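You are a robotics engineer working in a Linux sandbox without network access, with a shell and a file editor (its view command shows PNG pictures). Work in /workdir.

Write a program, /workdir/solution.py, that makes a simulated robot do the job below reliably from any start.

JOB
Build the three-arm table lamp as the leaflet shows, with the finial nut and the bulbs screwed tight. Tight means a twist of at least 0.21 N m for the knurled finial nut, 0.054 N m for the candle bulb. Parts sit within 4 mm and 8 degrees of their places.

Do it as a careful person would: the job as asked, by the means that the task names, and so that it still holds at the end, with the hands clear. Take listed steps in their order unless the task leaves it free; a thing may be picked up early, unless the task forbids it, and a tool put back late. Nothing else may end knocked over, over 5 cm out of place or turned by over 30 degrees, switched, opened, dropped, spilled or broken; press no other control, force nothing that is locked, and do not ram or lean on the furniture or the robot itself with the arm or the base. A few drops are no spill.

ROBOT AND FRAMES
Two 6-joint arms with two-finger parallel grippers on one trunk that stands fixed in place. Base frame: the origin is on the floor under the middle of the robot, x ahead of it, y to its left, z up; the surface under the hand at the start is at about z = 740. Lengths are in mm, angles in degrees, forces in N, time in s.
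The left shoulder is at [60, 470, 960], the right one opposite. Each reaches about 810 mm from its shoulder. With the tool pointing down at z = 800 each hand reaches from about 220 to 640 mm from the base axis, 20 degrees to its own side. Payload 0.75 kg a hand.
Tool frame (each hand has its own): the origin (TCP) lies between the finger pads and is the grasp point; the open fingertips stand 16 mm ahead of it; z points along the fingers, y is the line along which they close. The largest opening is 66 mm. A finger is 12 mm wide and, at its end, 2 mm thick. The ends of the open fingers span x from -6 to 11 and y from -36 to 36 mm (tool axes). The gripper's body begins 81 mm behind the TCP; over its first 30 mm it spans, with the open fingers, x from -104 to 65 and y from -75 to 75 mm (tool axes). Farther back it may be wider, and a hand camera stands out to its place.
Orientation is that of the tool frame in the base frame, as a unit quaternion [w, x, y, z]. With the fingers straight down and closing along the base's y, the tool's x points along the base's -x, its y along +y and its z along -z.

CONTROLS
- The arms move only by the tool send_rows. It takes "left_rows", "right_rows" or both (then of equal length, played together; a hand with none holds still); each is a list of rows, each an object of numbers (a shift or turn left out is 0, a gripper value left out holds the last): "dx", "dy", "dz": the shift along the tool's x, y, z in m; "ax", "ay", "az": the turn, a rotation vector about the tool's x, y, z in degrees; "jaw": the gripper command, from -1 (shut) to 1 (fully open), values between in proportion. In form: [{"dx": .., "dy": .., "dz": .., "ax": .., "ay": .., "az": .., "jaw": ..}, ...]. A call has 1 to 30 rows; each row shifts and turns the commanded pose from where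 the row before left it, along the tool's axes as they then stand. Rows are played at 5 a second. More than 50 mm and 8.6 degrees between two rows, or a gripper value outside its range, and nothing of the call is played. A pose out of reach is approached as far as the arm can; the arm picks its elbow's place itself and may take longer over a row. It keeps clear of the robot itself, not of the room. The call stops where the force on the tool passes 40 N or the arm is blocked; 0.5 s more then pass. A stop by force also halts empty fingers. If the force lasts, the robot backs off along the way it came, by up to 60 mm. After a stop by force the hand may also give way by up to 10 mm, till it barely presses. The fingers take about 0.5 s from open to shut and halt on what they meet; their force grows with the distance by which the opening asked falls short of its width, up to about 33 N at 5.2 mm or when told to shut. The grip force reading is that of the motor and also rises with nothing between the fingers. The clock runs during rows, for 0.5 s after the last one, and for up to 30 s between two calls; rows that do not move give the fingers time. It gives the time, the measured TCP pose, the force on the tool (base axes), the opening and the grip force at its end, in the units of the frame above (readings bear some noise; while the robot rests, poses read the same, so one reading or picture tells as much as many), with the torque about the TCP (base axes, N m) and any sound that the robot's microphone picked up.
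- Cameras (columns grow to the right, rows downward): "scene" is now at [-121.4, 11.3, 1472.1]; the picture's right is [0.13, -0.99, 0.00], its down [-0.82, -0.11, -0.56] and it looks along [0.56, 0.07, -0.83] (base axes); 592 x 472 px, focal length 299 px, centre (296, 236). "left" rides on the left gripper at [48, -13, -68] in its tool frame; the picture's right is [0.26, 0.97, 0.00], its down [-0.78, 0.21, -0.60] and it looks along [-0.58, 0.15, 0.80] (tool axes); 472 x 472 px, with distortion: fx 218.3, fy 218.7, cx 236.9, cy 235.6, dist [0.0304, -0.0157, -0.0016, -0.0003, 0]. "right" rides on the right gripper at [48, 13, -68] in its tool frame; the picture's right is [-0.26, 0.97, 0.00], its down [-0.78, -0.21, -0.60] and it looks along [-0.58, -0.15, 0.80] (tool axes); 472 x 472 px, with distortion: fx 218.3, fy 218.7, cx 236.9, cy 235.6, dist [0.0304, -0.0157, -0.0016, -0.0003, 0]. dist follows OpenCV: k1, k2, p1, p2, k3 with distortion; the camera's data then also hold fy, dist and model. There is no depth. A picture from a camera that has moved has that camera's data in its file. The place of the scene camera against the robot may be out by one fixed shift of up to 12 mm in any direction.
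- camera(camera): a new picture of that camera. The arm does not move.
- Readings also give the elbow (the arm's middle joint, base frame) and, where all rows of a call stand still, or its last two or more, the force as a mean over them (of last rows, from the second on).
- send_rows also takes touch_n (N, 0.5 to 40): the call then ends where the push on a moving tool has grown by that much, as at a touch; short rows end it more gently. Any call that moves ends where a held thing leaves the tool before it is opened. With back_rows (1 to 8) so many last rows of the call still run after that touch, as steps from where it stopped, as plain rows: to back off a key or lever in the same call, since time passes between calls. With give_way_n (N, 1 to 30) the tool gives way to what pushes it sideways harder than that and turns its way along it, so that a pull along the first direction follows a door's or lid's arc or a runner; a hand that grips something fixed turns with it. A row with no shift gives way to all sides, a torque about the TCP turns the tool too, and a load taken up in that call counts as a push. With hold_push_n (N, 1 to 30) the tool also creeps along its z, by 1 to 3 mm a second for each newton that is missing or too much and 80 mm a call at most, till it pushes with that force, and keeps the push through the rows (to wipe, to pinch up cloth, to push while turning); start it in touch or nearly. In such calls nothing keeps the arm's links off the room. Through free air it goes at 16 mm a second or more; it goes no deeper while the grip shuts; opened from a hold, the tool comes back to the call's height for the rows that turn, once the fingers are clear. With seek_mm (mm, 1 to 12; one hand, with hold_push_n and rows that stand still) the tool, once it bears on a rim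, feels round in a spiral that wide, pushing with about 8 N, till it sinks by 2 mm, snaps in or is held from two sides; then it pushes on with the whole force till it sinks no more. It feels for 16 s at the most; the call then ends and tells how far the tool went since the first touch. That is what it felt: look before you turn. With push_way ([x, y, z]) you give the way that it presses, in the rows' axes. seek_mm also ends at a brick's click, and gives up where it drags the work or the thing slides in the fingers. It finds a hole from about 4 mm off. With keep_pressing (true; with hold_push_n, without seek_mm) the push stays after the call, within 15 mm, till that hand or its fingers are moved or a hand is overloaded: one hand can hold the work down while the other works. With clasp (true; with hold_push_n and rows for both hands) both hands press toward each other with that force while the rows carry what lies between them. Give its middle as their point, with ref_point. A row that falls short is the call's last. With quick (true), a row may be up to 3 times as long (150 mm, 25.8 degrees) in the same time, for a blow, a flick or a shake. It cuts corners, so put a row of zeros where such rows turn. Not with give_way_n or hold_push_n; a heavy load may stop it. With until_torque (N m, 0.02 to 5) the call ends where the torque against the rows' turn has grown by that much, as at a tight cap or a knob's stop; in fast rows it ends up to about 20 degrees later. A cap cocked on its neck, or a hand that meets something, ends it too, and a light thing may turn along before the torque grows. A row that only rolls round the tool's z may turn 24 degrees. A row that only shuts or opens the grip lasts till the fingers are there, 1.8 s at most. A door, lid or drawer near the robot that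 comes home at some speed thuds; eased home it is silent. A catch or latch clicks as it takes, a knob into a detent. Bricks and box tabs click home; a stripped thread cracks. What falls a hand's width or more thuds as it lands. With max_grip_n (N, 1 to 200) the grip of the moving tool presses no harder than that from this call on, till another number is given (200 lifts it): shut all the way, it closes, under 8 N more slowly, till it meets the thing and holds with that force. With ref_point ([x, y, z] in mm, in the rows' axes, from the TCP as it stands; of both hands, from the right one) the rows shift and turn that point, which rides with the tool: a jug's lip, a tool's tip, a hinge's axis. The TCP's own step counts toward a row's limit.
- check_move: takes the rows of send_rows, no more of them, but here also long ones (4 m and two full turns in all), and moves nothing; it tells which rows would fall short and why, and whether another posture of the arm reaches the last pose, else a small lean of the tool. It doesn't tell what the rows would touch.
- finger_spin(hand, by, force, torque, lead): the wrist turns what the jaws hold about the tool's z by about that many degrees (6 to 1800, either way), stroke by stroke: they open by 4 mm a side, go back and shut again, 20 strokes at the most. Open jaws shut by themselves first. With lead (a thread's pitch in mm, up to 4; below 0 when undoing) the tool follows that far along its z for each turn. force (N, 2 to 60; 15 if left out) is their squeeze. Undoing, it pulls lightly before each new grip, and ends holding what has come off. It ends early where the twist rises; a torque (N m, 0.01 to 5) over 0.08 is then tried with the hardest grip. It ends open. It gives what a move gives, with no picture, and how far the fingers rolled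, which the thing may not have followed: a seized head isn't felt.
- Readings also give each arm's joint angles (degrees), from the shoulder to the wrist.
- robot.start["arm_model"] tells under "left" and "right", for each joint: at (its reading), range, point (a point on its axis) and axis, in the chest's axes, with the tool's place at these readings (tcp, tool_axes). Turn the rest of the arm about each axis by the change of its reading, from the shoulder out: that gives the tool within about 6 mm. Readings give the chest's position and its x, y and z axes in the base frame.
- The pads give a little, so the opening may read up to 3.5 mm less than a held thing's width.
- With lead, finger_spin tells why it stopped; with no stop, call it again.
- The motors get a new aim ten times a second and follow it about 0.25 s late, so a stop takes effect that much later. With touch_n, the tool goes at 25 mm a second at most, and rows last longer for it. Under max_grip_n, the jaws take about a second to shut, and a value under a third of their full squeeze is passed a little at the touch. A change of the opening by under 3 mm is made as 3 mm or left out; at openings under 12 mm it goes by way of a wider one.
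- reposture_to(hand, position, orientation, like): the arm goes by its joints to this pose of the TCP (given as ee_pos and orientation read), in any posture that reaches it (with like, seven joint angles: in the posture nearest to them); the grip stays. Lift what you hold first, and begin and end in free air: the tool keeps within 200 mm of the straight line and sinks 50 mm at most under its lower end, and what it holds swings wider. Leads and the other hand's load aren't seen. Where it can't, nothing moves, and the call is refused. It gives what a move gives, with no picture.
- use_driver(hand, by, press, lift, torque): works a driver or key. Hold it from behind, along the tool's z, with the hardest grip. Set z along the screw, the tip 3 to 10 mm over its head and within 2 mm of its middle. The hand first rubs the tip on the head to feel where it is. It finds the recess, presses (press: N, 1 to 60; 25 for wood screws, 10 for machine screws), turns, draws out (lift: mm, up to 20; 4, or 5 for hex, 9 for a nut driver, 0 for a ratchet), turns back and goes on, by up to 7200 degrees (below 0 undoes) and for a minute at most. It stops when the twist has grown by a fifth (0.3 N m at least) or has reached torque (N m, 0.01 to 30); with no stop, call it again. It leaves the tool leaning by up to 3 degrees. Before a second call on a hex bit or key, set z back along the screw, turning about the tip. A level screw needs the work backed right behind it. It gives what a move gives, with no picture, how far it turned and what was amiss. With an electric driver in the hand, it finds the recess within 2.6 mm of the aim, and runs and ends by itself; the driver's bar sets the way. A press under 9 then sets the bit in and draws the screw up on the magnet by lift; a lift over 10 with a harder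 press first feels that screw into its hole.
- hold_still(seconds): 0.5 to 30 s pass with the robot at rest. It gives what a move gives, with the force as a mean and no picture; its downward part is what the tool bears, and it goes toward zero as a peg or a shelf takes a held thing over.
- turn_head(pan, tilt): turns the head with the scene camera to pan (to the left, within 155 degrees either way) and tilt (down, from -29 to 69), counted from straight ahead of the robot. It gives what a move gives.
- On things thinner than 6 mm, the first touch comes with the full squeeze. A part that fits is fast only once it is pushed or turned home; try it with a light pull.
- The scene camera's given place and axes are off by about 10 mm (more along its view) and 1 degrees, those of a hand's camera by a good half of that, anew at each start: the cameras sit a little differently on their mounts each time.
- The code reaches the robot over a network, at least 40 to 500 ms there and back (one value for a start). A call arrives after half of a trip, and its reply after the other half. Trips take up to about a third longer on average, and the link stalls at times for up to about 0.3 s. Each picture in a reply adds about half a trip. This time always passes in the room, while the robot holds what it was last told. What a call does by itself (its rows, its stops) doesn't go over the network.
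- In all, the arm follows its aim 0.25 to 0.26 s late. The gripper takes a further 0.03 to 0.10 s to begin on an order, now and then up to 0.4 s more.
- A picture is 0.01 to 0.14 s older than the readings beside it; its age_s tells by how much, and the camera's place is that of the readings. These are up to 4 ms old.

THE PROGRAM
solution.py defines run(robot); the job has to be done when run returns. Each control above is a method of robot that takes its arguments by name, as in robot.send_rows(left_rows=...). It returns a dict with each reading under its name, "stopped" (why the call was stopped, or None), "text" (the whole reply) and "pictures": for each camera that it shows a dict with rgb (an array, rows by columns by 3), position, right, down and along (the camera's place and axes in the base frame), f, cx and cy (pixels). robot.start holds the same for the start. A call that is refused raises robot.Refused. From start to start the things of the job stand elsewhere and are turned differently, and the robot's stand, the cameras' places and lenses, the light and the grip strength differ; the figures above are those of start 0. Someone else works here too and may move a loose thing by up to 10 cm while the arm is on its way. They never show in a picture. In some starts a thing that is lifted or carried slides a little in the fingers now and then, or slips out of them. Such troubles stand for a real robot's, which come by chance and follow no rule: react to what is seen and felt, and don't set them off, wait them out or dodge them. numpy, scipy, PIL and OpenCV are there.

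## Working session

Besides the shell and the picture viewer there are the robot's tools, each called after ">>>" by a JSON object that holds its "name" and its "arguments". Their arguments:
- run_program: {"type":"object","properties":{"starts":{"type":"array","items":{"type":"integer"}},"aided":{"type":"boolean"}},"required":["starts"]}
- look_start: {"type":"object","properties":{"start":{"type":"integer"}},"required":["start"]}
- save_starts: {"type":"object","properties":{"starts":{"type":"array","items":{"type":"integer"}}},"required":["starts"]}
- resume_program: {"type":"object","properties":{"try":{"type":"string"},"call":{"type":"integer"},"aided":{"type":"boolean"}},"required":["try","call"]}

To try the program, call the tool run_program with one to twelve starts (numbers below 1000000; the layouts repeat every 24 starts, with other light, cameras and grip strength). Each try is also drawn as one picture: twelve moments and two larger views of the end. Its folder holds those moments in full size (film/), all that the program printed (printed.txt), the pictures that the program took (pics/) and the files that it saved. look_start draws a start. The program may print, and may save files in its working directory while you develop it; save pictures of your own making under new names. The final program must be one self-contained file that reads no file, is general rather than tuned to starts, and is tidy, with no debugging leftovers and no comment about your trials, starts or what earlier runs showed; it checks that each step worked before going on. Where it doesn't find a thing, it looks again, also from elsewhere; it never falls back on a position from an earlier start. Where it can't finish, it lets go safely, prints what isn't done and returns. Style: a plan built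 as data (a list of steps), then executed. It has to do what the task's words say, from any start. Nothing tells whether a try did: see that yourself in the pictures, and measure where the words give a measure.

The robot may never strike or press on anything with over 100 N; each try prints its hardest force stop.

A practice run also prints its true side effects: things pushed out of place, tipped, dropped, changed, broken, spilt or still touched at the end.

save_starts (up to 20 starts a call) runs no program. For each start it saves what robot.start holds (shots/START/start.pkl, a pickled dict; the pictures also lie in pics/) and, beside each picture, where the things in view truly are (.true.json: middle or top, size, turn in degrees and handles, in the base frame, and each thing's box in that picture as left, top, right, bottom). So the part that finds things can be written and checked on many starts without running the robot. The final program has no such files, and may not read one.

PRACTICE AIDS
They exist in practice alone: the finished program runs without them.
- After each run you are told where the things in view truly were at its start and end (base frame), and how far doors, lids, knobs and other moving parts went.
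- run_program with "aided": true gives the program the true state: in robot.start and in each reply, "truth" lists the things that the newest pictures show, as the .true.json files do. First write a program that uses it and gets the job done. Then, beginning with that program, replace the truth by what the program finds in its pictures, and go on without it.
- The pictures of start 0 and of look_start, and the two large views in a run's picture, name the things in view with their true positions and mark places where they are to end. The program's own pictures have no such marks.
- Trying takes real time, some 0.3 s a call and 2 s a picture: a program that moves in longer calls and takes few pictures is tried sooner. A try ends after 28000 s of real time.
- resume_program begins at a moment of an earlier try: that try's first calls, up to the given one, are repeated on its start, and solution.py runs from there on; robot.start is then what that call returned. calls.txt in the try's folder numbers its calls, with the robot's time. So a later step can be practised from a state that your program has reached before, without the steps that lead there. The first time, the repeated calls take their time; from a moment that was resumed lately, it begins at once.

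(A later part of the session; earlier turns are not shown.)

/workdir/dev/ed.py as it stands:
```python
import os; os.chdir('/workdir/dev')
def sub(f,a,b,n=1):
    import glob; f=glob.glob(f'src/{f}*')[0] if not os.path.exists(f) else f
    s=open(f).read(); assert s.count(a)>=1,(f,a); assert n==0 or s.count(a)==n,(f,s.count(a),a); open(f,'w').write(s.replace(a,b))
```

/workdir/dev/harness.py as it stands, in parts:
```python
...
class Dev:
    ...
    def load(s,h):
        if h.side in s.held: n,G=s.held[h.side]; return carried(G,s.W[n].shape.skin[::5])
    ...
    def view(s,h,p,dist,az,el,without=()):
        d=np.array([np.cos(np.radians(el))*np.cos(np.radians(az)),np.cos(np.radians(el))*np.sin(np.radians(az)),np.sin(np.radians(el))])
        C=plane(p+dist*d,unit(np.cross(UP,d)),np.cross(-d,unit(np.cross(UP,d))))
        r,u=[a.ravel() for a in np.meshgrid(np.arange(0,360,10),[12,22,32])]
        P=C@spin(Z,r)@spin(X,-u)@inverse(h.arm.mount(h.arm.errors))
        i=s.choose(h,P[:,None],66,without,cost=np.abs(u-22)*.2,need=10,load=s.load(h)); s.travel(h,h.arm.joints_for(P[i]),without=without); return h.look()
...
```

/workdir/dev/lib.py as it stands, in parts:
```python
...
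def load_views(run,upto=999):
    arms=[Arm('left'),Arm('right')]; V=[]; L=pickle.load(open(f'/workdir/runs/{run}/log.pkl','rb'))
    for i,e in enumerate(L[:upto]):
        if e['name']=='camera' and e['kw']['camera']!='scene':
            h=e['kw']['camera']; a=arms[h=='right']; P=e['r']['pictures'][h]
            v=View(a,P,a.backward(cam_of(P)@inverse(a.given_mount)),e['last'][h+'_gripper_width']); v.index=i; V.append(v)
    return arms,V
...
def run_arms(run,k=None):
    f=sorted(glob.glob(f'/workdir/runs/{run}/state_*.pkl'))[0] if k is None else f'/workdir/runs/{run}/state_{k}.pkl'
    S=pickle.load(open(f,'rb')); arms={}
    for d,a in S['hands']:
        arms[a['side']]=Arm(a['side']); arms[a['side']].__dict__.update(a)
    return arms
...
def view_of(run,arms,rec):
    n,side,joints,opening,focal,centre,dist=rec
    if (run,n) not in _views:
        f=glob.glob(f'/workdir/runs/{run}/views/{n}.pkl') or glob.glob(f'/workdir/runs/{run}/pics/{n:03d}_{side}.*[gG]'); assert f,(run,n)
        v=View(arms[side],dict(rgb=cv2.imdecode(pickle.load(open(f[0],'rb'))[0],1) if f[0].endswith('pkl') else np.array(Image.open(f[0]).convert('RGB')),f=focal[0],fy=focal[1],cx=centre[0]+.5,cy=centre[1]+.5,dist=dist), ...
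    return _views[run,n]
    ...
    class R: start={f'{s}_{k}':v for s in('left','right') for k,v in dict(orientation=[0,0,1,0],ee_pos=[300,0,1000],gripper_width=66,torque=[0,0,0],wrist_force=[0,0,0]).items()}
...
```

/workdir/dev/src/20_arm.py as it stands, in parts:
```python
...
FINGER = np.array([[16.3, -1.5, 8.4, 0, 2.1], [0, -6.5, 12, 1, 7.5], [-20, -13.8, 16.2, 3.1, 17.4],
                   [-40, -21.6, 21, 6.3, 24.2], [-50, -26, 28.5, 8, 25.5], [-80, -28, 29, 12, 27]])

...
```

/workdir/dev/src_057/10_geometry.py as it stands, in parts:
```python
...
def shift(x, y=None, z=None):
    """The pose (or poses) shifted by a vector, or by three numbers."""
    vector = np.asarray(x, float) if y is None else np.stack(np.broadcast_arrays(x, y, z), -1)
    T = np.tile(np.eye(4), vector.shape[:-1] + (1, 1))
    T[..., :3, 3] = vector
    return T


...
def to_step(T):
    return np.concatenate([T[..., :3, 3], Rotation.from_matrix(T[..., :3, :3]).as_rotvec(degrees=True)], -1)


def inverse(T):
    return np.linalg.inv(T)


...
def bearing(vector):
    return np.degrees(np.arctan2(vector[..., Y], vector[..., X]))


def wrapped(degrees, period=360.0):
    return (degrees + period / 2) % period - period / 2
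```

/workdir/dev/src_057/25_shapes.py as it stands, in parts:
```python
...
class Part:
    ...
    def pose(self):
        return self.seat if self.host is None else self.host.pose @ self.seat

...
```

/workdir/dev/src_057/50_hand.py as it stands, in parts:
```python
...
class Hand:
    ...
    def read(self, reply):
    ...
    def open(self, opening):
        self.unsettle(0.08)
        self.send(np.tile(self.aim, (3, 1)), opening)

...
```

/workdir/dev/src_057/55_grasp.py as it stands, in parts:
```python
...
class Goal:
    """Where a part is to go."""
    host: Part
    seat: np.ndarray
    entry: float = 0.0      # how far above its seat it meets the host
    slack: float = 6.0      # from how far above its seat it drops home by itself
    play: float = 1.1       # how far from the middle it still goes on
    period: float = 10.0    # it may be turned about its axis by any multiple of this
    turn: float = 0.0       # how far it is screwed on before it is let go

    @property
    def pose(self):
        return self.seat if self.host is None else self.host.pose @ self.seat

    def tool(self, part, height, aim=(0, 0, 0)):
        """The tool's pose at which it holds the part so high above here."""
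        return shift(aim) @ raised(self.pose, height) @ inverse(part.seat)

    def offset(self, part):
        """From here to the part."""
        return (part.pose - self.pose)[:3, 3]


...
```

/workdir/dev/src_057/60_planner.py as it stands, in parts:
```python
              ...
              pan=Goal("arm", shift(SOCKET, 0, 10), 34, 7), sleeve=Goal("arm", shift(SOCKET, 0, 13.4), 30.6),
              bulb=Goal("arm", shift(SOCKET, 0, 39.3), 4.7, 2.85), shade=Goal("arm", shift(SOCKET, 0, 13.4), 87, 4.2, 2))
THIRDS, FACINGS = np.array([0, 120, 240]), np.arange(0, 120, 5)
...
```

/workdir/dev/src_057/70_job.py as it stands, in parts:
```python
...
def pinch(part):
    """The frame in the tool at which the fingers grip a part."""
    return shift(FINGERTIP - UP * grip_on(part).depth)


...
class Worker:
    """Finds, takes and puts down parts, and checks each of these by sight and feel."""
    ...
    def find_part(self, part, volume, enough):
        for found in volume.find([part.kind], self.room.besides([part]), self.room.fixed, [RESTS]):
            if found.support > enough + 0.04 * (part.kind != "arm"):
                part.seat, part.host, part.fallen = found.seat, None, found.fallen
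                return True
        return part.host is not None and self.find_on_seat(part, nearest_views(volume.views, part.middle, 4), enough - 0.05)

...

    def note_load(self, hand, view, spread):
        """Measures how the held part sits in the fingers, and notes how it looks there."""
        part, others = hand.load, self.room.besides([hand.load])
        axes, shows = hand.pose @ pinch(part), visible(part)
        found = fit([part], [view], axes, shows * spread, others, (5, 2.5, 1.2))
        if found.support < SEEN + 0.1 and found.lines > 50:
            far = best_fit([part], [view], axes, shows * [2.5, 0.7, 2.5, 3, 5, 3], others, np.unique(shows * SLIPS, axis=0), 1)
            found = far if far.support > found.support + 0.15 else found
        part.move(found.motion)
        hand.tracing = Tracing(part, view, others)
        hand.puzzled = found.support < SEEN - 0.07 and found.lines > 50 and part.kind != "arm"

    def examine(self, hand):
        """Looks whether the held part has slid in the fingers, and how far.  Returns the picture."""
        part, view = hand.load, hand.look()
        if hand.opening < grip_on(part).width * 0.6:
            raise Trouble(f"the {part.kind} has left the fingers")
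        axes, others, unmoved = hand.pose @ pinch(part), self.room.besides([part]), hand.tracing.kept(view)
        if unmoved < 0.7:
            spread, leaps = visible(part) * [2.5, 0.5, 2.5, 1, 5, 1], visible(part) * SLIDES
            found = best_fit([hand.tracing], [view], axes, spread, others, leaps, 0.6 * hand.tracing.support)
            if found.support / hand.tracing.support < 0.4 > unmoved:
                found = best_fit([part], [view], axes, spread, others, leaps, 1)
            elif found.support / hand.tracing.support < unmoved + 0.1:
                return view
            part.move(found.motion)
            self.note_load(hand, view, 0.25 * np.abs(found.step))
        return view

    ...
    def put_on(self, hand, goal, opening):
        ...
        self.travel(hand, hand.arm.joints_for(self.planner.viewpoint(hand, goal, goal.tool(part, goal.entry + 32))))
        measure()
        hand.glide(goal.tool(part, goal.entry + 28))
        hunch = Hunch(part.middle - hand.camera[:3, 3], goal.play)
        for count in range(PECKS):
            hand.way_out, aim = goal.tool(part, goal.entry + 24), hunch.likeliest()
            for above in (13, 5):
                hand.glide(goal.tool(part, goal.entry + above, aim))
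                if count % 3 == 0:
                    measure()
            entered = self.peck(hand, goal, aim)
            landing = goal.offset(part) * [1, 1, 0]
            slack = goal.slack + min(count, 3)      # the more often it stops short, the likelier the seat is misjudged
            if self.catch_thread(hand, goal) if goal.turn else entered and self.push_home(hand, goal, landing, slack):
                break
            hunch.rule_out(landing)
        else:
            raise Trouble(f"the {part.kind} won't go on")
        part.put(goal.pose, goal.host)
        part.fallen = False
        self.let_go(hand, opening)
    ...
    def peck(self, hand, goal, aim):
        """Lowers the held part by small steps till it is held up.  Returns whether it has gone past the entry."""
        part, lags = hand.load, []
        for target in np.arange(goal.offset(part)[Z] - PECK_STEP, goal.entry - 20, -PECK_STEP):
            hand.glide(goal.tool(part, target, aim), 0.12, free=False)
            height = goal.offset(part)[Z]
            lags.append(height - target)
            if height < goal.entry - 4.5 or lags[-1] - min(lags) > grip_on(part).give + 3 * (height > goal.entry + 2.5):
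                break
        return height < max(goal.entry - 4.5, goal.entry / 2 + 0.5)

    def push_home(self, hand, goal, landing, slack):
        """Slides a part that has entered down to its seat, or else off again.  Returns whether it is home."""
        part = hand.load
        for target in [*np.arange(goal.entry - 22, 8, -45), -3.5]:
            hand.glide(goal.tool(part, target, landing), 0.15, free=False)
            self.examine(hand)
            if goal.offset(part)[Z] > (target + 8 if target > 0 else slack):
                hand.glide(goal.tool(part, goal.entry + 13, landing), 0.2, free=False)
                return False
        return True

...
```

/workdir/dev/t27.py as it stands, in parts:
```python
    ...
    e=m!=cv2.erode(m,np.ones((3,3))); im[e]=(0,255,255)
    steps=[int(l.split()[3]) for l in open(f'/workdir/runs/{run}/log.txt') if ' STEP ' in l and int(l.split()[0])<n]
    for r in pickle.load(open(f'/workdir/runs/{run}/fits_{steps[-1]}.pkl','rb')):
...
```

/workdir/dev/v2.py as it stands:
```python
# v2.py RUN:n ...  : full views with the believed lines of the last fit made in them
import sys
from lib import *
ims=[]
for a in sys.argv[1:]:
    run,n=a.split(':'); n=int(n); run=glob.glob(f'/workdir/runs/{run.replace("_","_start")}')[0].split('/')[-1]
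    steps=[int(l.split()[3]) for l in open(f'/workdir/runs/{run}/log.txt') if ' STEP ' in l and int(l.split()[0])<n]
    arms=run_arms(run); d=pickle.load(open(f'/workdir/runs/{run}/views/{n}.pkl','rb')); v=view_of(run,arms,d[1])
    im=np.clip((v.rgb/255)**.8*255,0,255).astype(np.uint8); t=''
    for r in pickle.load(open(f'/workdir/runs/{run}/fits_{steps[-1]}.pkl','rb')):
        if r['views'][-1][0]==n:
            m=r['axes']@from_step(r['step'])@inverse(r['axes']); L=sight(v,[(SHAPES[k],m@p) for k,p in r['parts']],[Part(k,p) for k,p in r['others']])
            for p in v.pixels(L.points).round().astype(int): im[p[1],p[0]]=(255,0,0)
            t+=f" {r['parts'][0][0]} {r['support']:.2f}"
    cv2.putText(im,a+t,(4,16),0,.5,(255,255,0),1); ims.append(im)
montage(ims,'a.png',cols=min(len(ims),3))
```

View /workdir/dev/a.png

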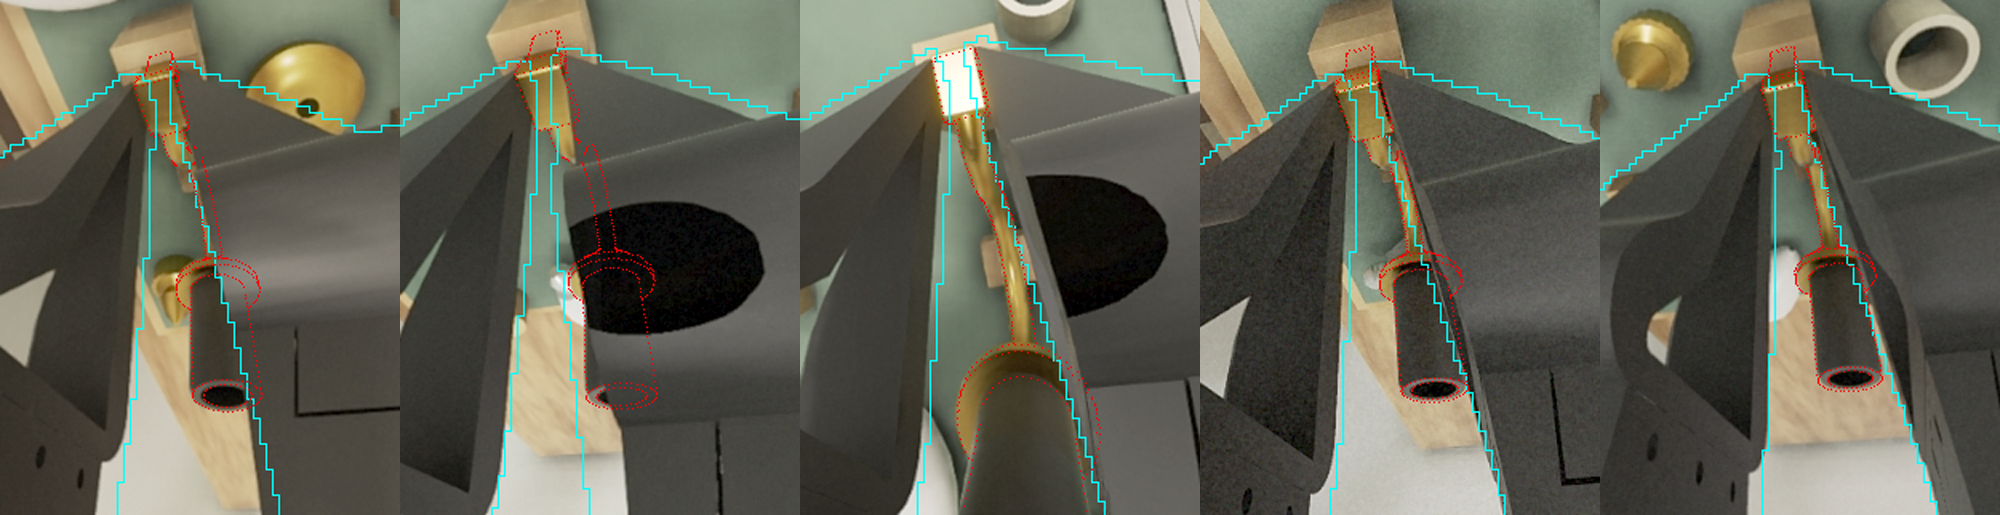

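```bash
cd /workdir/dev; export OPENBLAS_NUM_THREADS=1; cat > e10.py <<'E'
exec(open('ed.py').read())
sub('70','''            elif found.support / hand.tracing.support < unmoved + 0.1:''','''            elif found.support / hand.tracing.support < unmoved + 0.08 + 4 / max(found.lines, 1):''')
sub('55','''    period: float = 10.0    # it may be turned''','''    press: float = 3.5      # how far below its seat the hand is aimed
    period: float = 10.0    # it may be turned''')
sub('60','''bulb=Goal("arm", shift(SOCKET, 0, 39.3), 4.7, 2.85)''','''bulb=Goal("arm", shift(SOCKET, 0, 37.2), 7, 1.3, press=6)''')
sub('70','''            slack = goal.slack + min(count, 3)      # the more''','''            slack = goal.slack * (1 + min(count, 3) / 5)    # the more''')
sub('70','''        return height < max(goal.entry - 4.5, goal.entry / 2 + 0.5)''','''        return height < max(goal.entry - 4.5, 1.5)''')
sub('70','''[*np.arange(goal.entry - 22, 8, -45), -3.5]''','''[*np.arange(goal.entry - 22, 8, -45), -goal.press]''')
E
python3 e10.py; cat > t28.py <<'E'
# replays in-hand tracking: t28.py kind run...
import sys,re
from lib import *
kind=sys.argv[1]
for run in sys.argv[2:]:
  for run in sorted(glob.glob('/workdir/runs/'+run.replace('_','_start'))):
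    run=run.split('/')[-1]; L=open(f'/workdir/runs/{run}/log.txt').read().split('\n'); arms=run_arms(run); step=0
    for i,l in enumerate(L):
        w=l.split()
        if len(w)>3 and w[2]=='STEP': step=int(w[3])
        if len(w)>3 and w[2]=='note_load' and w[3]==kind and ' shut ' in L[i-1]:
            n=int(w[0]); R=[r for r in pickle.load(open(f'/workdir/runs/{run}/fits_{step}.pkl','rb')) if r['views'][-1][0]==n and r['who']=='note_load'][0]
            ns=[];old=[];pecks=0
            for m in L[i+1:]:
                x=m.split()
                if len(x)<4 or x[2] in('find_on_seat','STEP','shut') or (x[2]=='locate' and x[3]==kind): break
                if x[2]=='kept' and int(x[0])>n and int(x[0]) not in ns: ns.append(int(x[0]))
                if x[2]=='PECK': pecks+=1
                if x[2]=='note_load': old.append(x[0])
            class H: pass
            h=H(); get=lambda n:view_of(run,arms,pickle.load(open(f'/workdir/runs/{run}/views/{n}.pkl','rb'))[1])
            def at(n): h.view=get(n); h.pose=h.view.tool; h.arm=h.view.arm; h.opening=h.view.opening
            at(n); h.look=lambda:h.view; p=Part(kind,inverse(h.pose)@R['parts'][0][1],h); h.load=p
            W=Worker.__new__(Worker); O=[Part(k,T) for k,T in R['others']]; W.room=type('R',(),dict(besides=lambda s,x:O))()
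            s0=p.seat.copy(); rel=lambda:to_step(inverse(pinch(p))@p.seat@inverse(s0)@pinch(p))[[0,2,4]].round(1).tolist()
            W.note_load(h,h.view,[0.7,0.4,0.7,0.7,1.5,0.7]); out=f'{run[-11:]} {n} first {rel()} old {(R["step"][[0,2,4]]).round(1).tolist()} n{len(h.tracing.lines[0])} pecks {pecks} oldmoves {old[:5]}'; s0=p.seat.copy()
            for k in ns:
                at(k); s=p.seat.copy()
                try: W.examine(h)
                except Trouble: break
                if not np.allclose(s,p.seat): out+=f' | {k} {rel()}'
            print(out)
E
python3 t28.py arm '057_*' | cut -c1-330
```

```text
057_start44 220 first [-0.0, -0.2, 0.5] old [-0.2, -0.0, -0.0] n201 pecks 1 oldmoves []
057_start44 248 first [0.4, 0.1, 0.3] old [0.4, 0.1, 0.2] n189 pecks 1 oldmoves []
057_start44 292 first [0.3, -0.0, -0.2] old [0.3, 0.2, -0.1] n206 pecks 1 oldmoves []
057_start45 313 first [0.5, -0.2, -0.0] old [0.4, 0.2, -0.1] n142 pecks 21 oldmoves ['315', '341', '426', '461', '482'] | 341 [1.4, -0.1, 3.3] | 363 [1.4, -0.1, 4.3] | 403 [1.6, -0.2, 9.4] | 424 [1.9, -0.6, 12.3] | 482 [3.6, -3.1, 37.2] | 492 [3.8, -4.2, 45.7]
057_start46 302 first [-0.2, -0.2, 0.2] old [-0.3, -0.2, 0.3] n201 pecks 1 oldmoves []
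057_start46 330 first [-0.4, -0.2, 0.5] old [-0.3, -0.2, 0.5] n222 pecks 2 oldmoves ['350'] | 350 [0.3, 0.0, 2.3]
057_start46 364 first [-0.1, -0.2, 0.4] old [-0.0, -0.2, 0.4] n209 pecks 1 oldmoves ['369'] | 369 [0.4, 0.4, 4.5]
057_start47 318 first [0.3, 0.0, -0.0] old [0.3, 0.1, -0.2] n192 pecks 1 oldmoves ['334'] | 334 [0.1, 0.0, 0.4]
057_start47 348 first [0.5, 0.0, 0.0] old [0.5, 0.2, -0.2] n210 pecks 1 oldmoves []
057_start47 376 first [0.1, 0.2, 0.2] old [0.1, 0.2, 0.2] n158 pecks 1 oldmoves []
057_start48 269 first [-0.2, -0.3, 0.3] old [-0.2, -0.3, 0.4] n284 pecks 1 oldmoves ['285'] | 285 [1.1, -0.2, 0.7]
057_start48 298 first [-0.0, -0.1, 0.4] old [-0.0, -0.1, 0.4] n147 pecks 1 oldmoves []
057_start48 327 first [0.5, 0.1, -0.6] old [0.5, 0.1, -0.6] n126 pecks 1 oldmoves []
057_start49 303 first [0.1, -0.0, 0.1] old [0.1, -0.0, 0.1] n117 pecks 1 oldmoves []
057_start49 331 first [-0.0, -0.3, 0.8] old [-0.0, -0.3, 0.8] n115 pecks 1 oldmoves []
057_start49 360 first [0.1, 0.1, 0.0] old [0.1, 0.1, 0.1] n15 pecks 1 oldmoves []
057_start50 251 first [0.1, -0.0, -0.4] old [0.1, -0.0, -0.4] n143 pecks 1 oldmoves []
057_start50 279 first [0.3, 0.5, -0.2] old [0.3, 0.5, -0.2] n125 pecks 1 oldmoves []
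057_start50 306 first [-0.2, -0.3, -0.1] old [-0.2, -0.3, -0.1] n132 pecks 1 oldmoves []
057_start51 288 first [-0.2, -0.1, 0.2] old [-0.2, -0.1, 0.2] n131 pecks 2 oldmoves []
057_start51 321 first [0.3, 0.0, 0.5] old [0.3, 0.0, 0.5] n124 pecks 1 oldmoves []
057_start51 350 first [0.2, 0.1, 0.2] old [0.2, 0.1, 0.2] n255 pecks 1 oldmoves ['366'] | 366 [-0.0, -0.3, 1.2]
057_start53 283 first [0.3, -0.1, 0.0] old [0.3, 0.2, -0.1] n171 pecks 1 oldmoves ['298'] | 298 [1.2, -0.1, 2.7]
057_start53 311 first [0.0, 0.1, 0.4] old [0.0, 0.1, 0.4] n145 pecks 1 oldmoves []
057_start53 339 first [-0.5, -0.2, -0.5] old [-0.5, -0.2, -0.5] n130 pecks 1 oldmoves []
057_start54 290 first [-0.4, 0.4, -0.5] old [-0.4, 0.4, -0.5] n157 pecks 1 oldmoves []
057_start54 319 first [0.1, -0.4, 0.4] old [0.1, -0.4, 0.4] n238 pecks 1 oldmoves ['335'] | 335 [0.4, -0.2, 2.1]
057_start54 348 first [-0.3, -0.3, 0.4] old [-0.3, -0.3, 0.4] n138 pecks 1 oldmoves []
057_start55 323 first [0.4, 0.1, 0.1] old [0.4, 0.1, 0.1] n128 pecks 1 oldmoves []
057_start55 351 first [-0.4, -0.2, -0.1] old [-0.4, -0.2, -0.1] n133 pecks 1 oldmoves []
057_start55 380 first [0.2, 0.0, 0.0] old [0.1, 0.0, 0.2] n102 pecks 1 oldmoves ['382'] | 396 [0.1, 0.1, 1.1]
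```

```bash
cd /workdir/dev; export OPENBLAS_NUM_THREADS=1; sed -i 's/\[-40, -21.6, 21, 6.3, 24.2\], \[-50, -26, 28.5, 8, 25.5\]/[-40, -21.6, 21, 6.7, 24.2], [-50, -26, 28.5, 8.7, 25.5]/' src/20_arm.py; python3 t28.py arm 057_49 057_45 | cut -c1-250; cat > e11.py <<'E'
exec(open('ed.py').read())
sub('70','''                if count % 3 == 0:
''','''                if count % 3 == 0 or above == 13:
''')
E
python3 e11.py; grep -n "STEP\|TROUBLE" ../runs/057_start44/log.txt | sed -n '10,14p;26,60p' | cut -c1-100
```

```text
057_start49 303 first [0.1, -0.0, 0.1] old [0.1, -0.0, 0.1] n117 pecks 1 oldmoves []
057_start49 331 first [-0.0, -0.3, 0.8] old [-0.0, -0.3, 0.8] n115 pecks 1 oldmoves []
057_start49 360 first [0.1, 0.0, -0.1] old [0.1, 0.1, 0.1] n37 pecks 1 oldmoves []
057_start45 313 first [0.5, -0.2, -0.0] old [0.4, 0.2, -0.1] n145 pecks 21 oldmoves ['315', '341', '426', '461', '482'] | 341 [1.5, -0.3, 3.5] | 363 [1.5, -0.3, 4.5] | 403 [1.7, -0.4, 9.5] | 424 [2.0, -0.8, 12.4] | 482 [3.7, -3.3, 37.2] | 492 [3.8, -
367: 311    592 STEP 9 face_arms cpu 65
368: 311    592 STEP 10 mount cover cpu 65
537: 443    832 TROUBLE the cover won't go on
610: 505    959 STEP 11 mount nut cpu 82
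656: 547   1068 STEP 12 tighten nut cpu 85
1253:1036   2287 STEP 23 mount bulb 3 cpu 185
1294:1068   2353 STEP 24 tighten bulb cpu 189
1358:1127   2530 STEP 25 mount shade 1 cpu 196
1403:1160   2588 TROUBLE the shade isn't on its seat
1415:1169   2607 TROUBLE the left hand can't reach there
1417:1169   2607 TROUBLE there is no free way for the arm
1419:1169   2607 TROUBLE there is no free way for the arm
1421:1169   2607 TROUBLE there is no free way for the arm
1423:1169   2607 TROUBLE there is no free way for the arm
1425:1169   2607 TROUBLE there is no free way for the arm
1427:1169   2607 TROUBLE there is no free way for the arm
1429:1169   2607 TROUBLE there is no free way for the arm
1430:1169   2607 TROUBLE there is no free way for the arm
```

```bash
cd /workdir/dev; export OPENBLAS_NUM_THREADS=1; ./lg.sh 057_start44 1127 1170 | cut -c1-140 | head -64; cat src/45_room.py | sed -n 34,150p; python3 v2.py 057_44:1147 057_44:1156 057_44:1160 057_44:1164 057_44:1166 2>&1 | tail -1;  ls ../runs/057_start44/views | sed 's/.pkl//' | sort -n | tail -14 | tr '\n' ' '
```

```text
1127 lamp [-3.9 -0.3 0.6 0.3 -0.5 -1.6] sup 0.45/0.45 n670 T [370 45 829] tilt 0 err [1.9 -1.5 1]
1127 locate_lamp arm [0.1 0.9 0.5 0 -0.2 -0.4] sup 0.59/0.59 n235 T [380 -19 883] tilt 0 relerr [1.9 1.3 2.2]
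1127 follow_thread bulb [0.2 0.2 -0.3 -0 0 0] sup 0.61/0.61 n51
1127 STEP 25 mount shade 1 cpu 196
1127 plan shade loose [503.6 487.6 773.8] -> [388.1 -55 893.5] left lean 30 camera up cost 4 [66 66]
1128 swing right 1 [303.4 -468.9 1078.7] [-1 -22 109 1 94 -1] miss [-0.3 -1 -3.6]
1129 swing left 1 [528.3 517.7 851.5] [-13 47 62 17 96 35] miss [0.9 -0.9 3.5]
1130 locate shade [0.4 -0 1.3 -0.1 0.1 -0] sup 0.40/0.40 n214 T [500 489 774] tilt 0 relerr [2.2 0.6 0.3]
1131 gl [518.1 504.6 820.5] miss [0.6 -0.3 1.5] 0.5 F [3 1 2.5] w 65.7
1132 locate shade [-0.3 0.9 -1.7 -0.7 0 -0] sup 0.41/0.43 n401 T [500 489 774] tilt 0 relerr [1.9 1.5 -2.8]
1133 gl [511.1 497.4 798.4] miss [0.1 -0.8 -0.1] 0.4 F [2.4 -0.5 2.3] w 65.7
1134 locate shade [-0 -0.2 -1.7 -0.4 0 -0] sup 0.42/0.40 n587 T [500 489 774] tilt 0 relerr [1.9 1.3 -2.7]
1135 gl [507.5 494.1 788.3] miss [-0.5 0 -1.7] 0.2 F [0 -0.1 2.1] w 65.7
1136 shut left F [0.1 0.1 4.7] w 53.6 19.0
1137 note_load shade [0.2 0.2 0.2 -0.3 0.4 -0.2] sup 0.41/0.41 n184 T [499 489 774] tilt 0 relerr [2.3 1.4 -2.9]
1137 kept shade 0.88 222
1138 gl [507.8 493.1 833] miss [0.4 -0.1 -0.2] 0.2 F [-0.2 0.5 -4.1] w 53.6
1139 kept shade 1.00 222
1139 plan shade held [503.6 488 817.4] -> [388.1 -55 893.5] left lean 30 camera up cost 1 [0 66]
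1140 swing left 3 [390.3 -25.4 1059.3] [52 32 48 13 75 149] miss [3 1.2 -3]
1141 kept shade 0.95 222
1141 lamp [-0.6 -0.7 -0.1 0.4 -0.4 0.9] sup 0.25/0.25 n544 T [370 45 829] tilt 0 err [0.8 -1.9 0.5]
1141 locate_lamp arm [-0.3 0.8 0.1 0 0.3 -0.2] sup 0.46/0.46 n138 T [380 -19 883] tilt 0 relerr [2.5 1.8 1.6]
1142 gl [387.4 -48.6 1055.2] miss [0.3 0.4 -1.8] 0.7 F [-6.7 10 -5.6] w 53.6
1143 gl [386.4 -48.6 1047.7] miss [-0.7 0.5 5.7] 0.3 F [8.6 -11.9 4.2] w 53.6
1144 kept shade 0.94 222
1144 lamp [-0.3 0 -0.1 -0.2 -0.6 3.2] sup 0.26/0.29 n1246 T [370 45 829] tilt 0 err [-3.7 -3.9 -0.6]
1144 locate_lamp arm [0.2 0.5 0.2 0 -0.1 -0.1] sup 0.52/0.66 n305 T [380 -19 883] tilt 0 relerr [5.7 2 1.8]
1145 gl [386.5 -48.4 1035.3] miss [-0.3 0.6 1.1] 0.4 F [8.6 -12.6 3] w 53.6
1146 kept shade 0.94 222
1146 lamp [-0.5 0.1 -2.2 -0 -0.7 0.8] sup 0.32/0.35 n1272 T [370 45 829] tilt 0 err [-4.8 -3.9 -2.5]
1146 locate_lamp arm [-0.1 -0.2 0.3 0 -0 0.4] sup 0.53/0.67 n310 T [380 -19 883] tilt 0 relerr [6.1 2.4 1.9]
1147 gl [386.7 -47.7 1033.4] miss [0.3 1.1 0.7] 0.3 F [9.2 -12 3.1] w 53.6
1148 gl [386.8 -48.6 1029.6] miss [0.4 0.2 -0.4] 0.1 F [-5.3 6.4 -2.3] w 53.6
1149 gl [386.3 -48.4 1027.4] miss [-0.1 0.5 0.2] 0.1 F [8 -11 2] w 53.6
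1150 gl [385.5 -48.1 1018.9] miss [-0.8 0.8 -5.4] 0.5 F [-6 7.7 -3.8] w 53.6
1150 PECK shade [0 0] [-1.1 1.1 -8.3] True
1151 gl [384.6 -47.1 1005.4] miss [-0.7 0.7 0.2] 0.3 F [7.9 -10.5 1.9] w 53.6
1152 kept shade 0.91 222
1153 gl [385.8 -46.8 959.4] miss [0.5 0.9 -0.9] 0.3 F [0.1 -0.8 2.9] w 53.6
1154 kept shade 0.81 222
1155 gl [386 -47.1 940.5] miss [0.7 0.7 3.8] 0.4 F [0.3 -1.2 5.7] w 53.6
1156 kept shade 0.78 222
1157 gl [386 -47.7 940.1] miss [-0.1 -0.1 -0.2] 0.1 F [1.5 -2.3 4.8] w 53.6
1159 gl [379.8 -21.7 984.7] miss [0 1.6 1.2] 0.2 F [5.6 -8.3 -0.4] w 65.7
1160 lamp [9.4 1.7 0.8 0.7 -1.4 2.6] sup 0.34/0.34 n1262 T [370 45 829] tilt 0 err [0.6 -2.1 1.4]
1160 locate_lamp arm [-0.1 -0.1 0.1 0 -0 -0.4] sup 0.12/0.12 n304 T [380 -19 883] tilt 0 relerr [8.6 3.2 1.8]
1160 find_on_seat shade [0.3 -2.2 -4 -7.5 -7.4 -0] sup 0.41/0.41 n176 T [385 -54 927] tilt 0 relerr [8.9 2.6 -5.4]
1160 TROUBLE the shade isn't on its seat
1160 plan shade loose [392 -54.7 922.5] -> [453.8 99.7 891.5] left lean 24 camera down cost 3 [66 66]
1161 swing left 3 [361.5 -33.6 993.9] [63 29 66 -14 60 10] miss [-1.2 0.4 -5.5]
1162 locate shade [-1.6 -2.1 2.7 1.3 7.9 -0.1] sup 0.43/0.43 n178 T [385 -54 927] tilt 0 relerr [7.3 0.6 -2.8]
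1163 gl [381.9 -48.2 975.4] miss [0.6 -0 1.7] 0.6 F [-6.5 10.1 -2.9] w 65.7
1164 locate shade [-1 0.6 0.5 0 0.1 0] sup 0.38/0.35 n363 T [385 -54 927] tilt 0 relerr [6.3 1.2 -2.3]
1165 gl [386.1 -54.1 957.5] miss [0.4 -0.6 1.7] 0.5 F [-4.2 6.3 -1.1] w 65.7
1166 locate shade [-1.3 1.6 1.3 -0.8 0.7 -0] sup 0.39/0.37 n556 T [385 -54 927] tilt 0 relerr [5 2.8 -1]
1167 gl [387.5 -55.1 948.1] miss [0.2 -0.6 0.2] 0.2 F [2.3 -2.5 3.5] w 65.7
1168 shut left F [-0.8 0.1 2] w 55.8 18.9
1169 note_load shade [0.2 -0.2 -0.1 1.5 0.5 -0.7] sup 0.42/0.42 n182 T [386 -55 927] tilt 0 relerr [3.7 4.1 -1]
1169 kept shade 0.96 221
1169 TROUBLE the left hand can't reach there
1169 plan shade held [387.8 -54.3 926.9] -> [453.8 99.7 891.5] left lean 24 camera down cost 1 [0 66]
1169 TROUBLE there is no free way for the arm
1169 plan shade held [387.8 -54.3 926.9] -> [465 230 749] left lean 23 camera down cost 1 [0 66]
def body_gap(points):
    """How far the points are from the robot's platform and mast."""
    x, y, z = np.moveaxis(points, -1, 0)
    return np.minimum(np.maximum(x - 170, z - 860), np.maximum(x - 80, abs(y) - 260))


class Obstacles:
    """Points that a hand has to keep away from, sorted into cells."""

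    CELL, FAR = 14.0, 30.0

    def __init__(self, points, headroom):
        self.headroom, self.tree = headroom, cKDTree(points)
        cells = np.floor(points / self.CELL).astype(int)
        keys = (cells - cells.min(0)) @ [1, 1000, 1000000]
        order = np.argsort(keys, kind="stable")
        _, first, counts = np.unique(keys[order], return_index=True, return_counts=True)
        self.centres = (cells[order[first]] + 0.5) * self.CELL
        self.members = points[order[first[:, None] + (np.arange(28) / 28 * counts[:, None]).astype(int)]]

    def gap(self, arm, joints, opening, load=None, enough=FAR):
        """The smallest gap at each of these postures, up to what is enough.  The load is points in the tool frame."""
        _, elbow, wrist, tool = (arm.stand(arm.errors) @ link for link in arm.links(joints + arm.errors[:6]))
        corners = carried(tool, hand_corners(opening))
        as_read = carried(arm.forward(joints), hand_corners(opening))       # the robot guards its body by its readings
        gaps = np.minimum(np.minimum(self.headroom(corners), body_gap(as_read) - 5).min(1), enough)
        reach = enough + self.CELL * 0.87
        near = np.flatnonzero(((self.centres > corners.min((0, 1)) - reach) & (self.centres < corners.max((0, 1)) + reach)).all(1))
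        back = inverse(tool)
        posture, cell = np.nonzero(hand_gap(carried(back, self.centres[near]), opening) < reach)
        if len(cell):
            np.minimum.at(gaps, posture, hand_gap(carried(back[posture], self.members[near[cell]]), opening).min(1))
        forearm = np.linspace(elbow[:, :3, 3], wrist[:, :3, 3], 8, axis=1)
        gaps = np.minimum(gaps, self.tree.query(forearm, distance_upper_bound=enough + LINK_RADIUS)[0].min(1) - LINK_RADIUS)
        if load is not None:
            points = carried(tool, load)
            gaps = np.minimum(gaps, self.headroom(points).min(1))
            gaps = np.minimum(gaps, self.tree.query(points, distance_upper_bound=enough)[0].min(1) - 2)
        return gaps


def effort(joints, others):
    """About how far, in mm, the hand sweeps between two postures."""
    return length((joints - others) * [8, 8, 6, 2.5, 3.5, 1.5])


def stops_between(arm, ends):
    """Postures that a way between two others might go through: above each end, nearer the shoulder, and high up."""
    poses = arm.tool(ends)
    inward = unit((arm.shoulder - poses[:, :3, 3]) * [1, 1, 0])
    stops = [arm.joints_for(shift(inward * back + UP * lift) @ poses)
             for lift, back in itertools.product((0, 35, 80, 140, 200), (0, 50, 120, 200)) if lift or back]
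    for step in np.random.default_rng(0).normal([0, 0, 90, 0, 0, 0], [45, 45, 35, 15, 15, 10], (25, 6)):
        stops.append(arm.joints_for(shift(poses[:, :3, 3]) @ from_step(step) @ shift(-poses[:, :3, 3]) @ poses))
    for turn, stretch in itertools.product(np.linspace(*np.sort(ends[:, 0]) + [-12, 12], 5), (-25, -5, 15)):
        stops.append([[turn, stretch, 85 - stretch, *ends[:, 3:].mean(0)], [turn, stretch, 85 - stretch, 0, 80, 0]])
    stops = np.vstack(stops)
    return stops[~np.isnan(stops).any(1)]


def plan_route(arm, start, goal, gap_at, margin=16.0):
    """The corners of a way between two postures on which `gap_at` stays above the margin, or else a smaller one."""
    nodes, known = np.array([start, goal]), {}
    at_ends = np.maximum(gap_at(nodes), -3)

    def free(i, j):
        if (i, j) not in known:
            span = effort(nodes[i], nodes[j])
            along = np.linspace(0, span, int(span / 18) + 3)[1:-1]
            needed = np.full(len(along), margin)
            for end, index, distance in ((0, i, along), (1, j, span - along)):
                if index == end:
                    needed = np.minimum(needed, at_ends[end] - 1.5 + 0.08 * distance)
            way = nodes[i] + np.outer(along / max(span, 1e-6), nodes[j] - nodes[i])
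            known[i, j] = i == j or all((gap_at(way[k::3]) >= needed[k::3]).all() for k in range(min(3, len(way))))
        return known[i, j]

    if free(0, 1):
        return nodes[1:]
    stops = stops_between(arm, nodes)
    nodes = np.vstack([nodes, stops[gap_at(stops) >= margin + 3]])
    costs = effort(nodes[2:, None], nodes[2:]) + effort(start, nodes[2:])[:, None] + effort(goal, nodes[2:])
    for i, j in np.column_stack(np.unravel_index(np.argsort(costs, None), costs.shape)) + 2:
        if len(known) > 300:
            break
        if known.get((j, 1), True) and free(0, i) and free(j, 1) and free(i, j):
            return nodes[[i, j, 1]]
    if margin > 5:
        return plan_route(arm, start, goal, gap_at, margin / 2)
    raise Trouble("there is no free way for the arm")


class Room:
    """What stands on the table."""

    def __init__(self, mat, parts, fixed):
        self.mat, self.parts, self.fixed = mat, parts, fixed

    def headroom(self, points):
        """How far the points are from the table, the mat and the robot's body."""
        return np.minimum(points[..., Z] - self.mat.floor(points), body_gap(points))

    def family(self, part):
        """A part with all that is mounted on it."""
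        return [part] + [kin for other in self.parts if other.host is part for kin in self.family(other)]

    def of_kind(self, kind):
        return [part for part in self.parts if part.kind == kind]

    def besides(self, parts):
        return [part for part in self.parts if part not in parts and (part.kind == "foot" or not part.lost)]

    def points(self, without=()):
        return np.vstack([self.fixed] + [part.skin for part in self.besides(without)])

    def obstacles(self, without=()):
        return Obstacles(self.points(without), self.headroom)
FileNotFoundError: [Errno 2] No such file or directory: '/workdir/runs/057_start44/views/1147.pkl'
1134 1137 1139 1141 1144 1146 1152 1154 1156 1160 1162 1164 1166 1169 
```

```bash
cd /workdir/dev; export OPENBLAS_NUM_THREADS=1; python3 v2.py 057_44:1127 057_44:1141 057_44:1144 057_44:1146 057_44:1160 057_44:1166
```

```text
(no output)
```

View /workdir/dev/a.png

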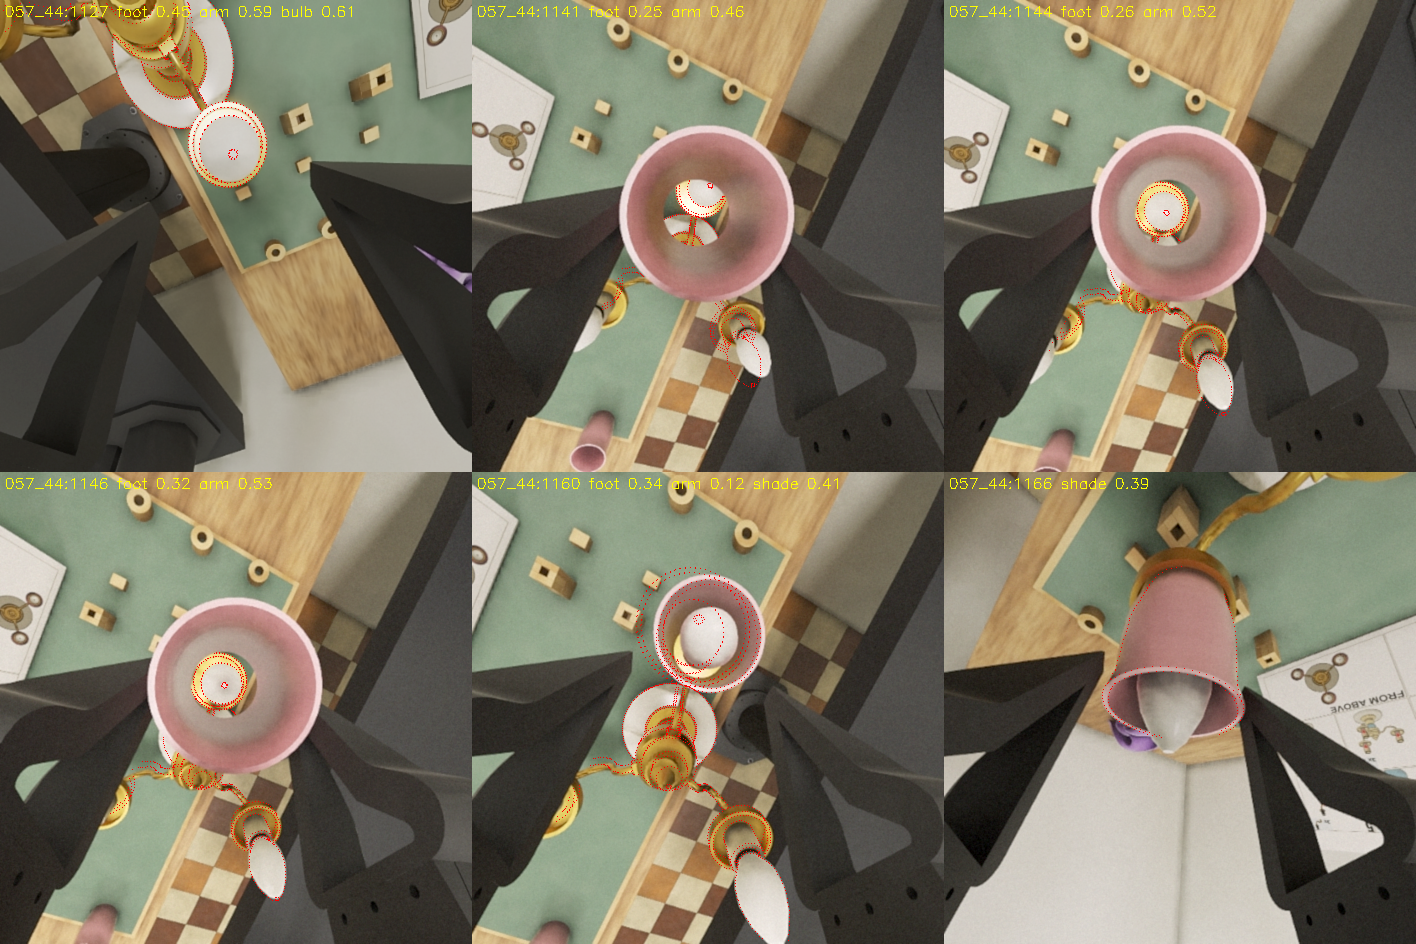

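```bash
cd /workdir/dev; export OPENBLAS_NUM_THREADS=1; cat > t29.py <<'E'
import sys
from lib import *
for pat in sys.argv[1:]:
  for d in sorted(glob.glob('/workdir/runs/'+pat.replace('_','_start'))):
    run=d.split('/')[-1]; out=run[-11:]
    for k in (9,13,16,19,21,23,25,27):
        try: S=pickle.load(open(f'{d}/state_{k}.pkl','rb')); T=pickle.load(open(f'{d}/views/{S["n"]}.pkl','rb'))[2]
        except Exception: continue
        P=S['parts']; pose=lambda i:P[i][1] if P[i][2] is None else pose(P[i][2])@P[i][1]
        A=[t for t in T if t['name']=='lamp arm']; key=[x for x in A[0] if 'turn' in x or 'yaw' in x][0] if A else None; e=[]; rel=[]
        for i,p in enumerate(P):
            if p[0]=='arm' and A:
                b=bearing(pose(i)[:3,0]); x=min((wrapped(b-t[key]) for t in A),key=abs); e.append(int(round(x)) if abs(x)<30 else 99); rel.append(int(round(wrapped(bearing(p[1][:3,0]),120))))
        out+=f' |{k} e{e} r{rel}'.replace(', ',',')
    print(out)
E
python3 t29.py '057_4[4679]' '057_5[0135]' '056_3[2-7]'
```

```text
057_start44 |9 e[1,0,0] r[1,0,0] |13 e[-1,-2,-2] r[1,0,0] |16 e[1,3,1] r[-2,2,0] |19 e[-3,1,0] r[-3,1,0] |21 e[-4,3,3] r[-7,1,0] |23 e[-6,1,1] r[-7,1,-2] |25 e[-15,0,-8] r[-7,6,-2]
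057_start46 |9 e[1,0,0] r[0,0,0] |13 e[0,0,0] r[0,0,0] |16 e[0,0,0] r[1,0,0] |19 e[1,0,0] r[2,-1,1] |21 e[1,0,-1] r[2,-1,1] |23 e[2,1,-2] r[2,-1,1] |25 e[1,0,-3] r[0,-1,1] |27 e[1,0,0] r[0,-1,4]
057_start47 |9 e[-1,-1,0] r[0,0,0] |13 e[0,0,0] r[0,0,0] |16 e[-2,0,0] r[0,0,0] |19 e[0,0,-1] r[3,0,-1] |21 e[3,-2,-2] r[4,0,-1] |23 e[4,0,0] r[4,-1,-1] |25 e[1,-4,-1] r[4,-1,-3] |27 e[1,-3,-1] r[4,-1,-2]
057_start49 |9 e[0,0,0] r[0,0,0] |13 e[0,0,0] r[0,0,0] |16 e[-1,-1,-1] r[0,-1,-1] |19 e[0,-2,-2] r[1,-2,-1] |21 e[-1,-2,-1] r[1,-5,-1] |23 e[1,0,1] r[1,-5,0] |25 e[0,-2,0] r[-3,-5,0] |27 e[-1,0,1] r[-3,-5,0]
057_start50 |9 e[0,-1,0] r[0,0,1] |13 e[0,0,-1] r[0,0,1] |16 e[-1,1,4] r[-2,-1,5] |19 e[-2,1,2] r[-3,0,5] |21 e[0,2,3] r[-1,0,5] |23 e[-1,4,2] r[-1,-2,5] |25 e[-3,1,2] r[-1,-2,-1] |27 e[0,-1,4] r[-1,-5,-1]
057_start51 |9 e[1,1,0] r[0,0,0] |13 e[1,1,1] r[0,0,0] |16 e[-2,0,-1] r[-1,0,-1] |19 e[0,1,0] r[1,0,-2] |21 e[-3,-2,0] r[1,0,-4] |23 e[0,0,0] r[1,0,-4] |25 e[0,0,-1] r[-2,0,-4] |27 e[0,1,1] r[-2,0,-4]
057_start53 |9 e[0,-1,-1] r[1,0,0] |13 e[1,-1,1] r[1,0,0] |16 e[1,1,0] r[0,0,1] |19 e[1,1,-1] r[1,0,2] |21 e[1,1,-1] r[1,-2,2] |23 e[-1,0,2] r[1,-2,4] |25 e[1,0,3] r[2,-2,4] |27 e[2,1,-1] r[2,-2,-1]
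057_start55 |9 e[0,0,0] r[0,0,0] |13 e[0,0,0] r[0,0,0] |16 e[-1,1,0] r[-1,1,0] |19 e[0,1,0] r[-1,1,0] |21 e[0,1,1] r[-2,1,0] |23 e[0,0,1] r[-2,1,0] |25 e[-1,1,1] r[-2,1,-1] |27 e[-1,0,1] r[-2,1,0]
056_start32 |9 e[-1,-1,-1] r[0,0,-1] |13 e[-1,-1,-1] r[0,0,-1] |16 e[-1,-1,-2] r[0,0,1] |19 e[-1,-1,-1] r[0,-1,2] |21 e[-1,0,0] r[0,0,2] |23 e[0,-2,-2] r[-1,0,2] |25 e[1,-1,0] r[-1,0,-1] |27 e[1,0,-1] r[-2,0,-2]
056_start33 |9 e[0,0,0] r[0,0,1] |13 e[0,-2,1] r[0,0,1] |16 e[1,0,-1] r[1,2,-2] |19 e[0,0,-1] r[1,3,-2] |21 e[3,1,0] r[1,3,-2] |23 e[1,-3,-4] r[3,3,-2] |25 e[1,1,-2] r[3,2,-2] |27 e[2,-1,-1] r[3,2,-1]
056_start34 |9 e[0,0,0] r[0,0,0] |13 e[0,-1,0] r[0,0,0] |16 e[1,1,0] r[-1,1,0] |19 e[-2,0,-1] r[-4,1,0] |21 e[0,1,0] r[-3,1,0] |23 e[0,0,0] r[-3,1,1] |25 e[1,0,0] r[-3,1,1] |27 e[0,1,0] r[-5,2,1]
056_start35 |9 e[1,1,1] r[0,0,0] |13 e[1,1,1] r[0,0,0] |16 e[1,0,0] r[0,0,-1] |19 e[1,1,0] r[1,0,-1] |21 e[0,0,0] r[1,0,-6] |23 e[0,0,-2] r[1,-1,-6] |25 e[1,0,-2] r[2,-1,-6] |27 e[2,2,-1] r[1,0,-6]
056_start36 |9 e[-1,-1,-1] r[0,0,0] |13 e[0,-1,1] r[0,0,0] |16 e[-1,-3,0] r[0,-1,0] |19 e[-1,-2,0] r[-1,-1,-1] |21 e[0,-1,0] r[-1,-1,-1] |23 e[-3,-4,0] r[-1,-1,-4] |25 e[0,-7,-5] r[-1,-1,-4] |27 e[2,-1,-1] r[-2,1,-4]
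056_start37 |9 e[0,0,0] r[0,0,0] |13 e[0,0,0] r[0,0,0] |16 e[-2,-1,0] r[-1,1,1] |19 e[-3,1,-1] r[0,2,0] |21 e[-4,0,1] r[0,2,-2] |23 e[-1,1,1] r[1,2,-2] |25 e[0,-1,0] r[1,1,-2] |27 e[0,0,1] r[-1,1,-2]
```

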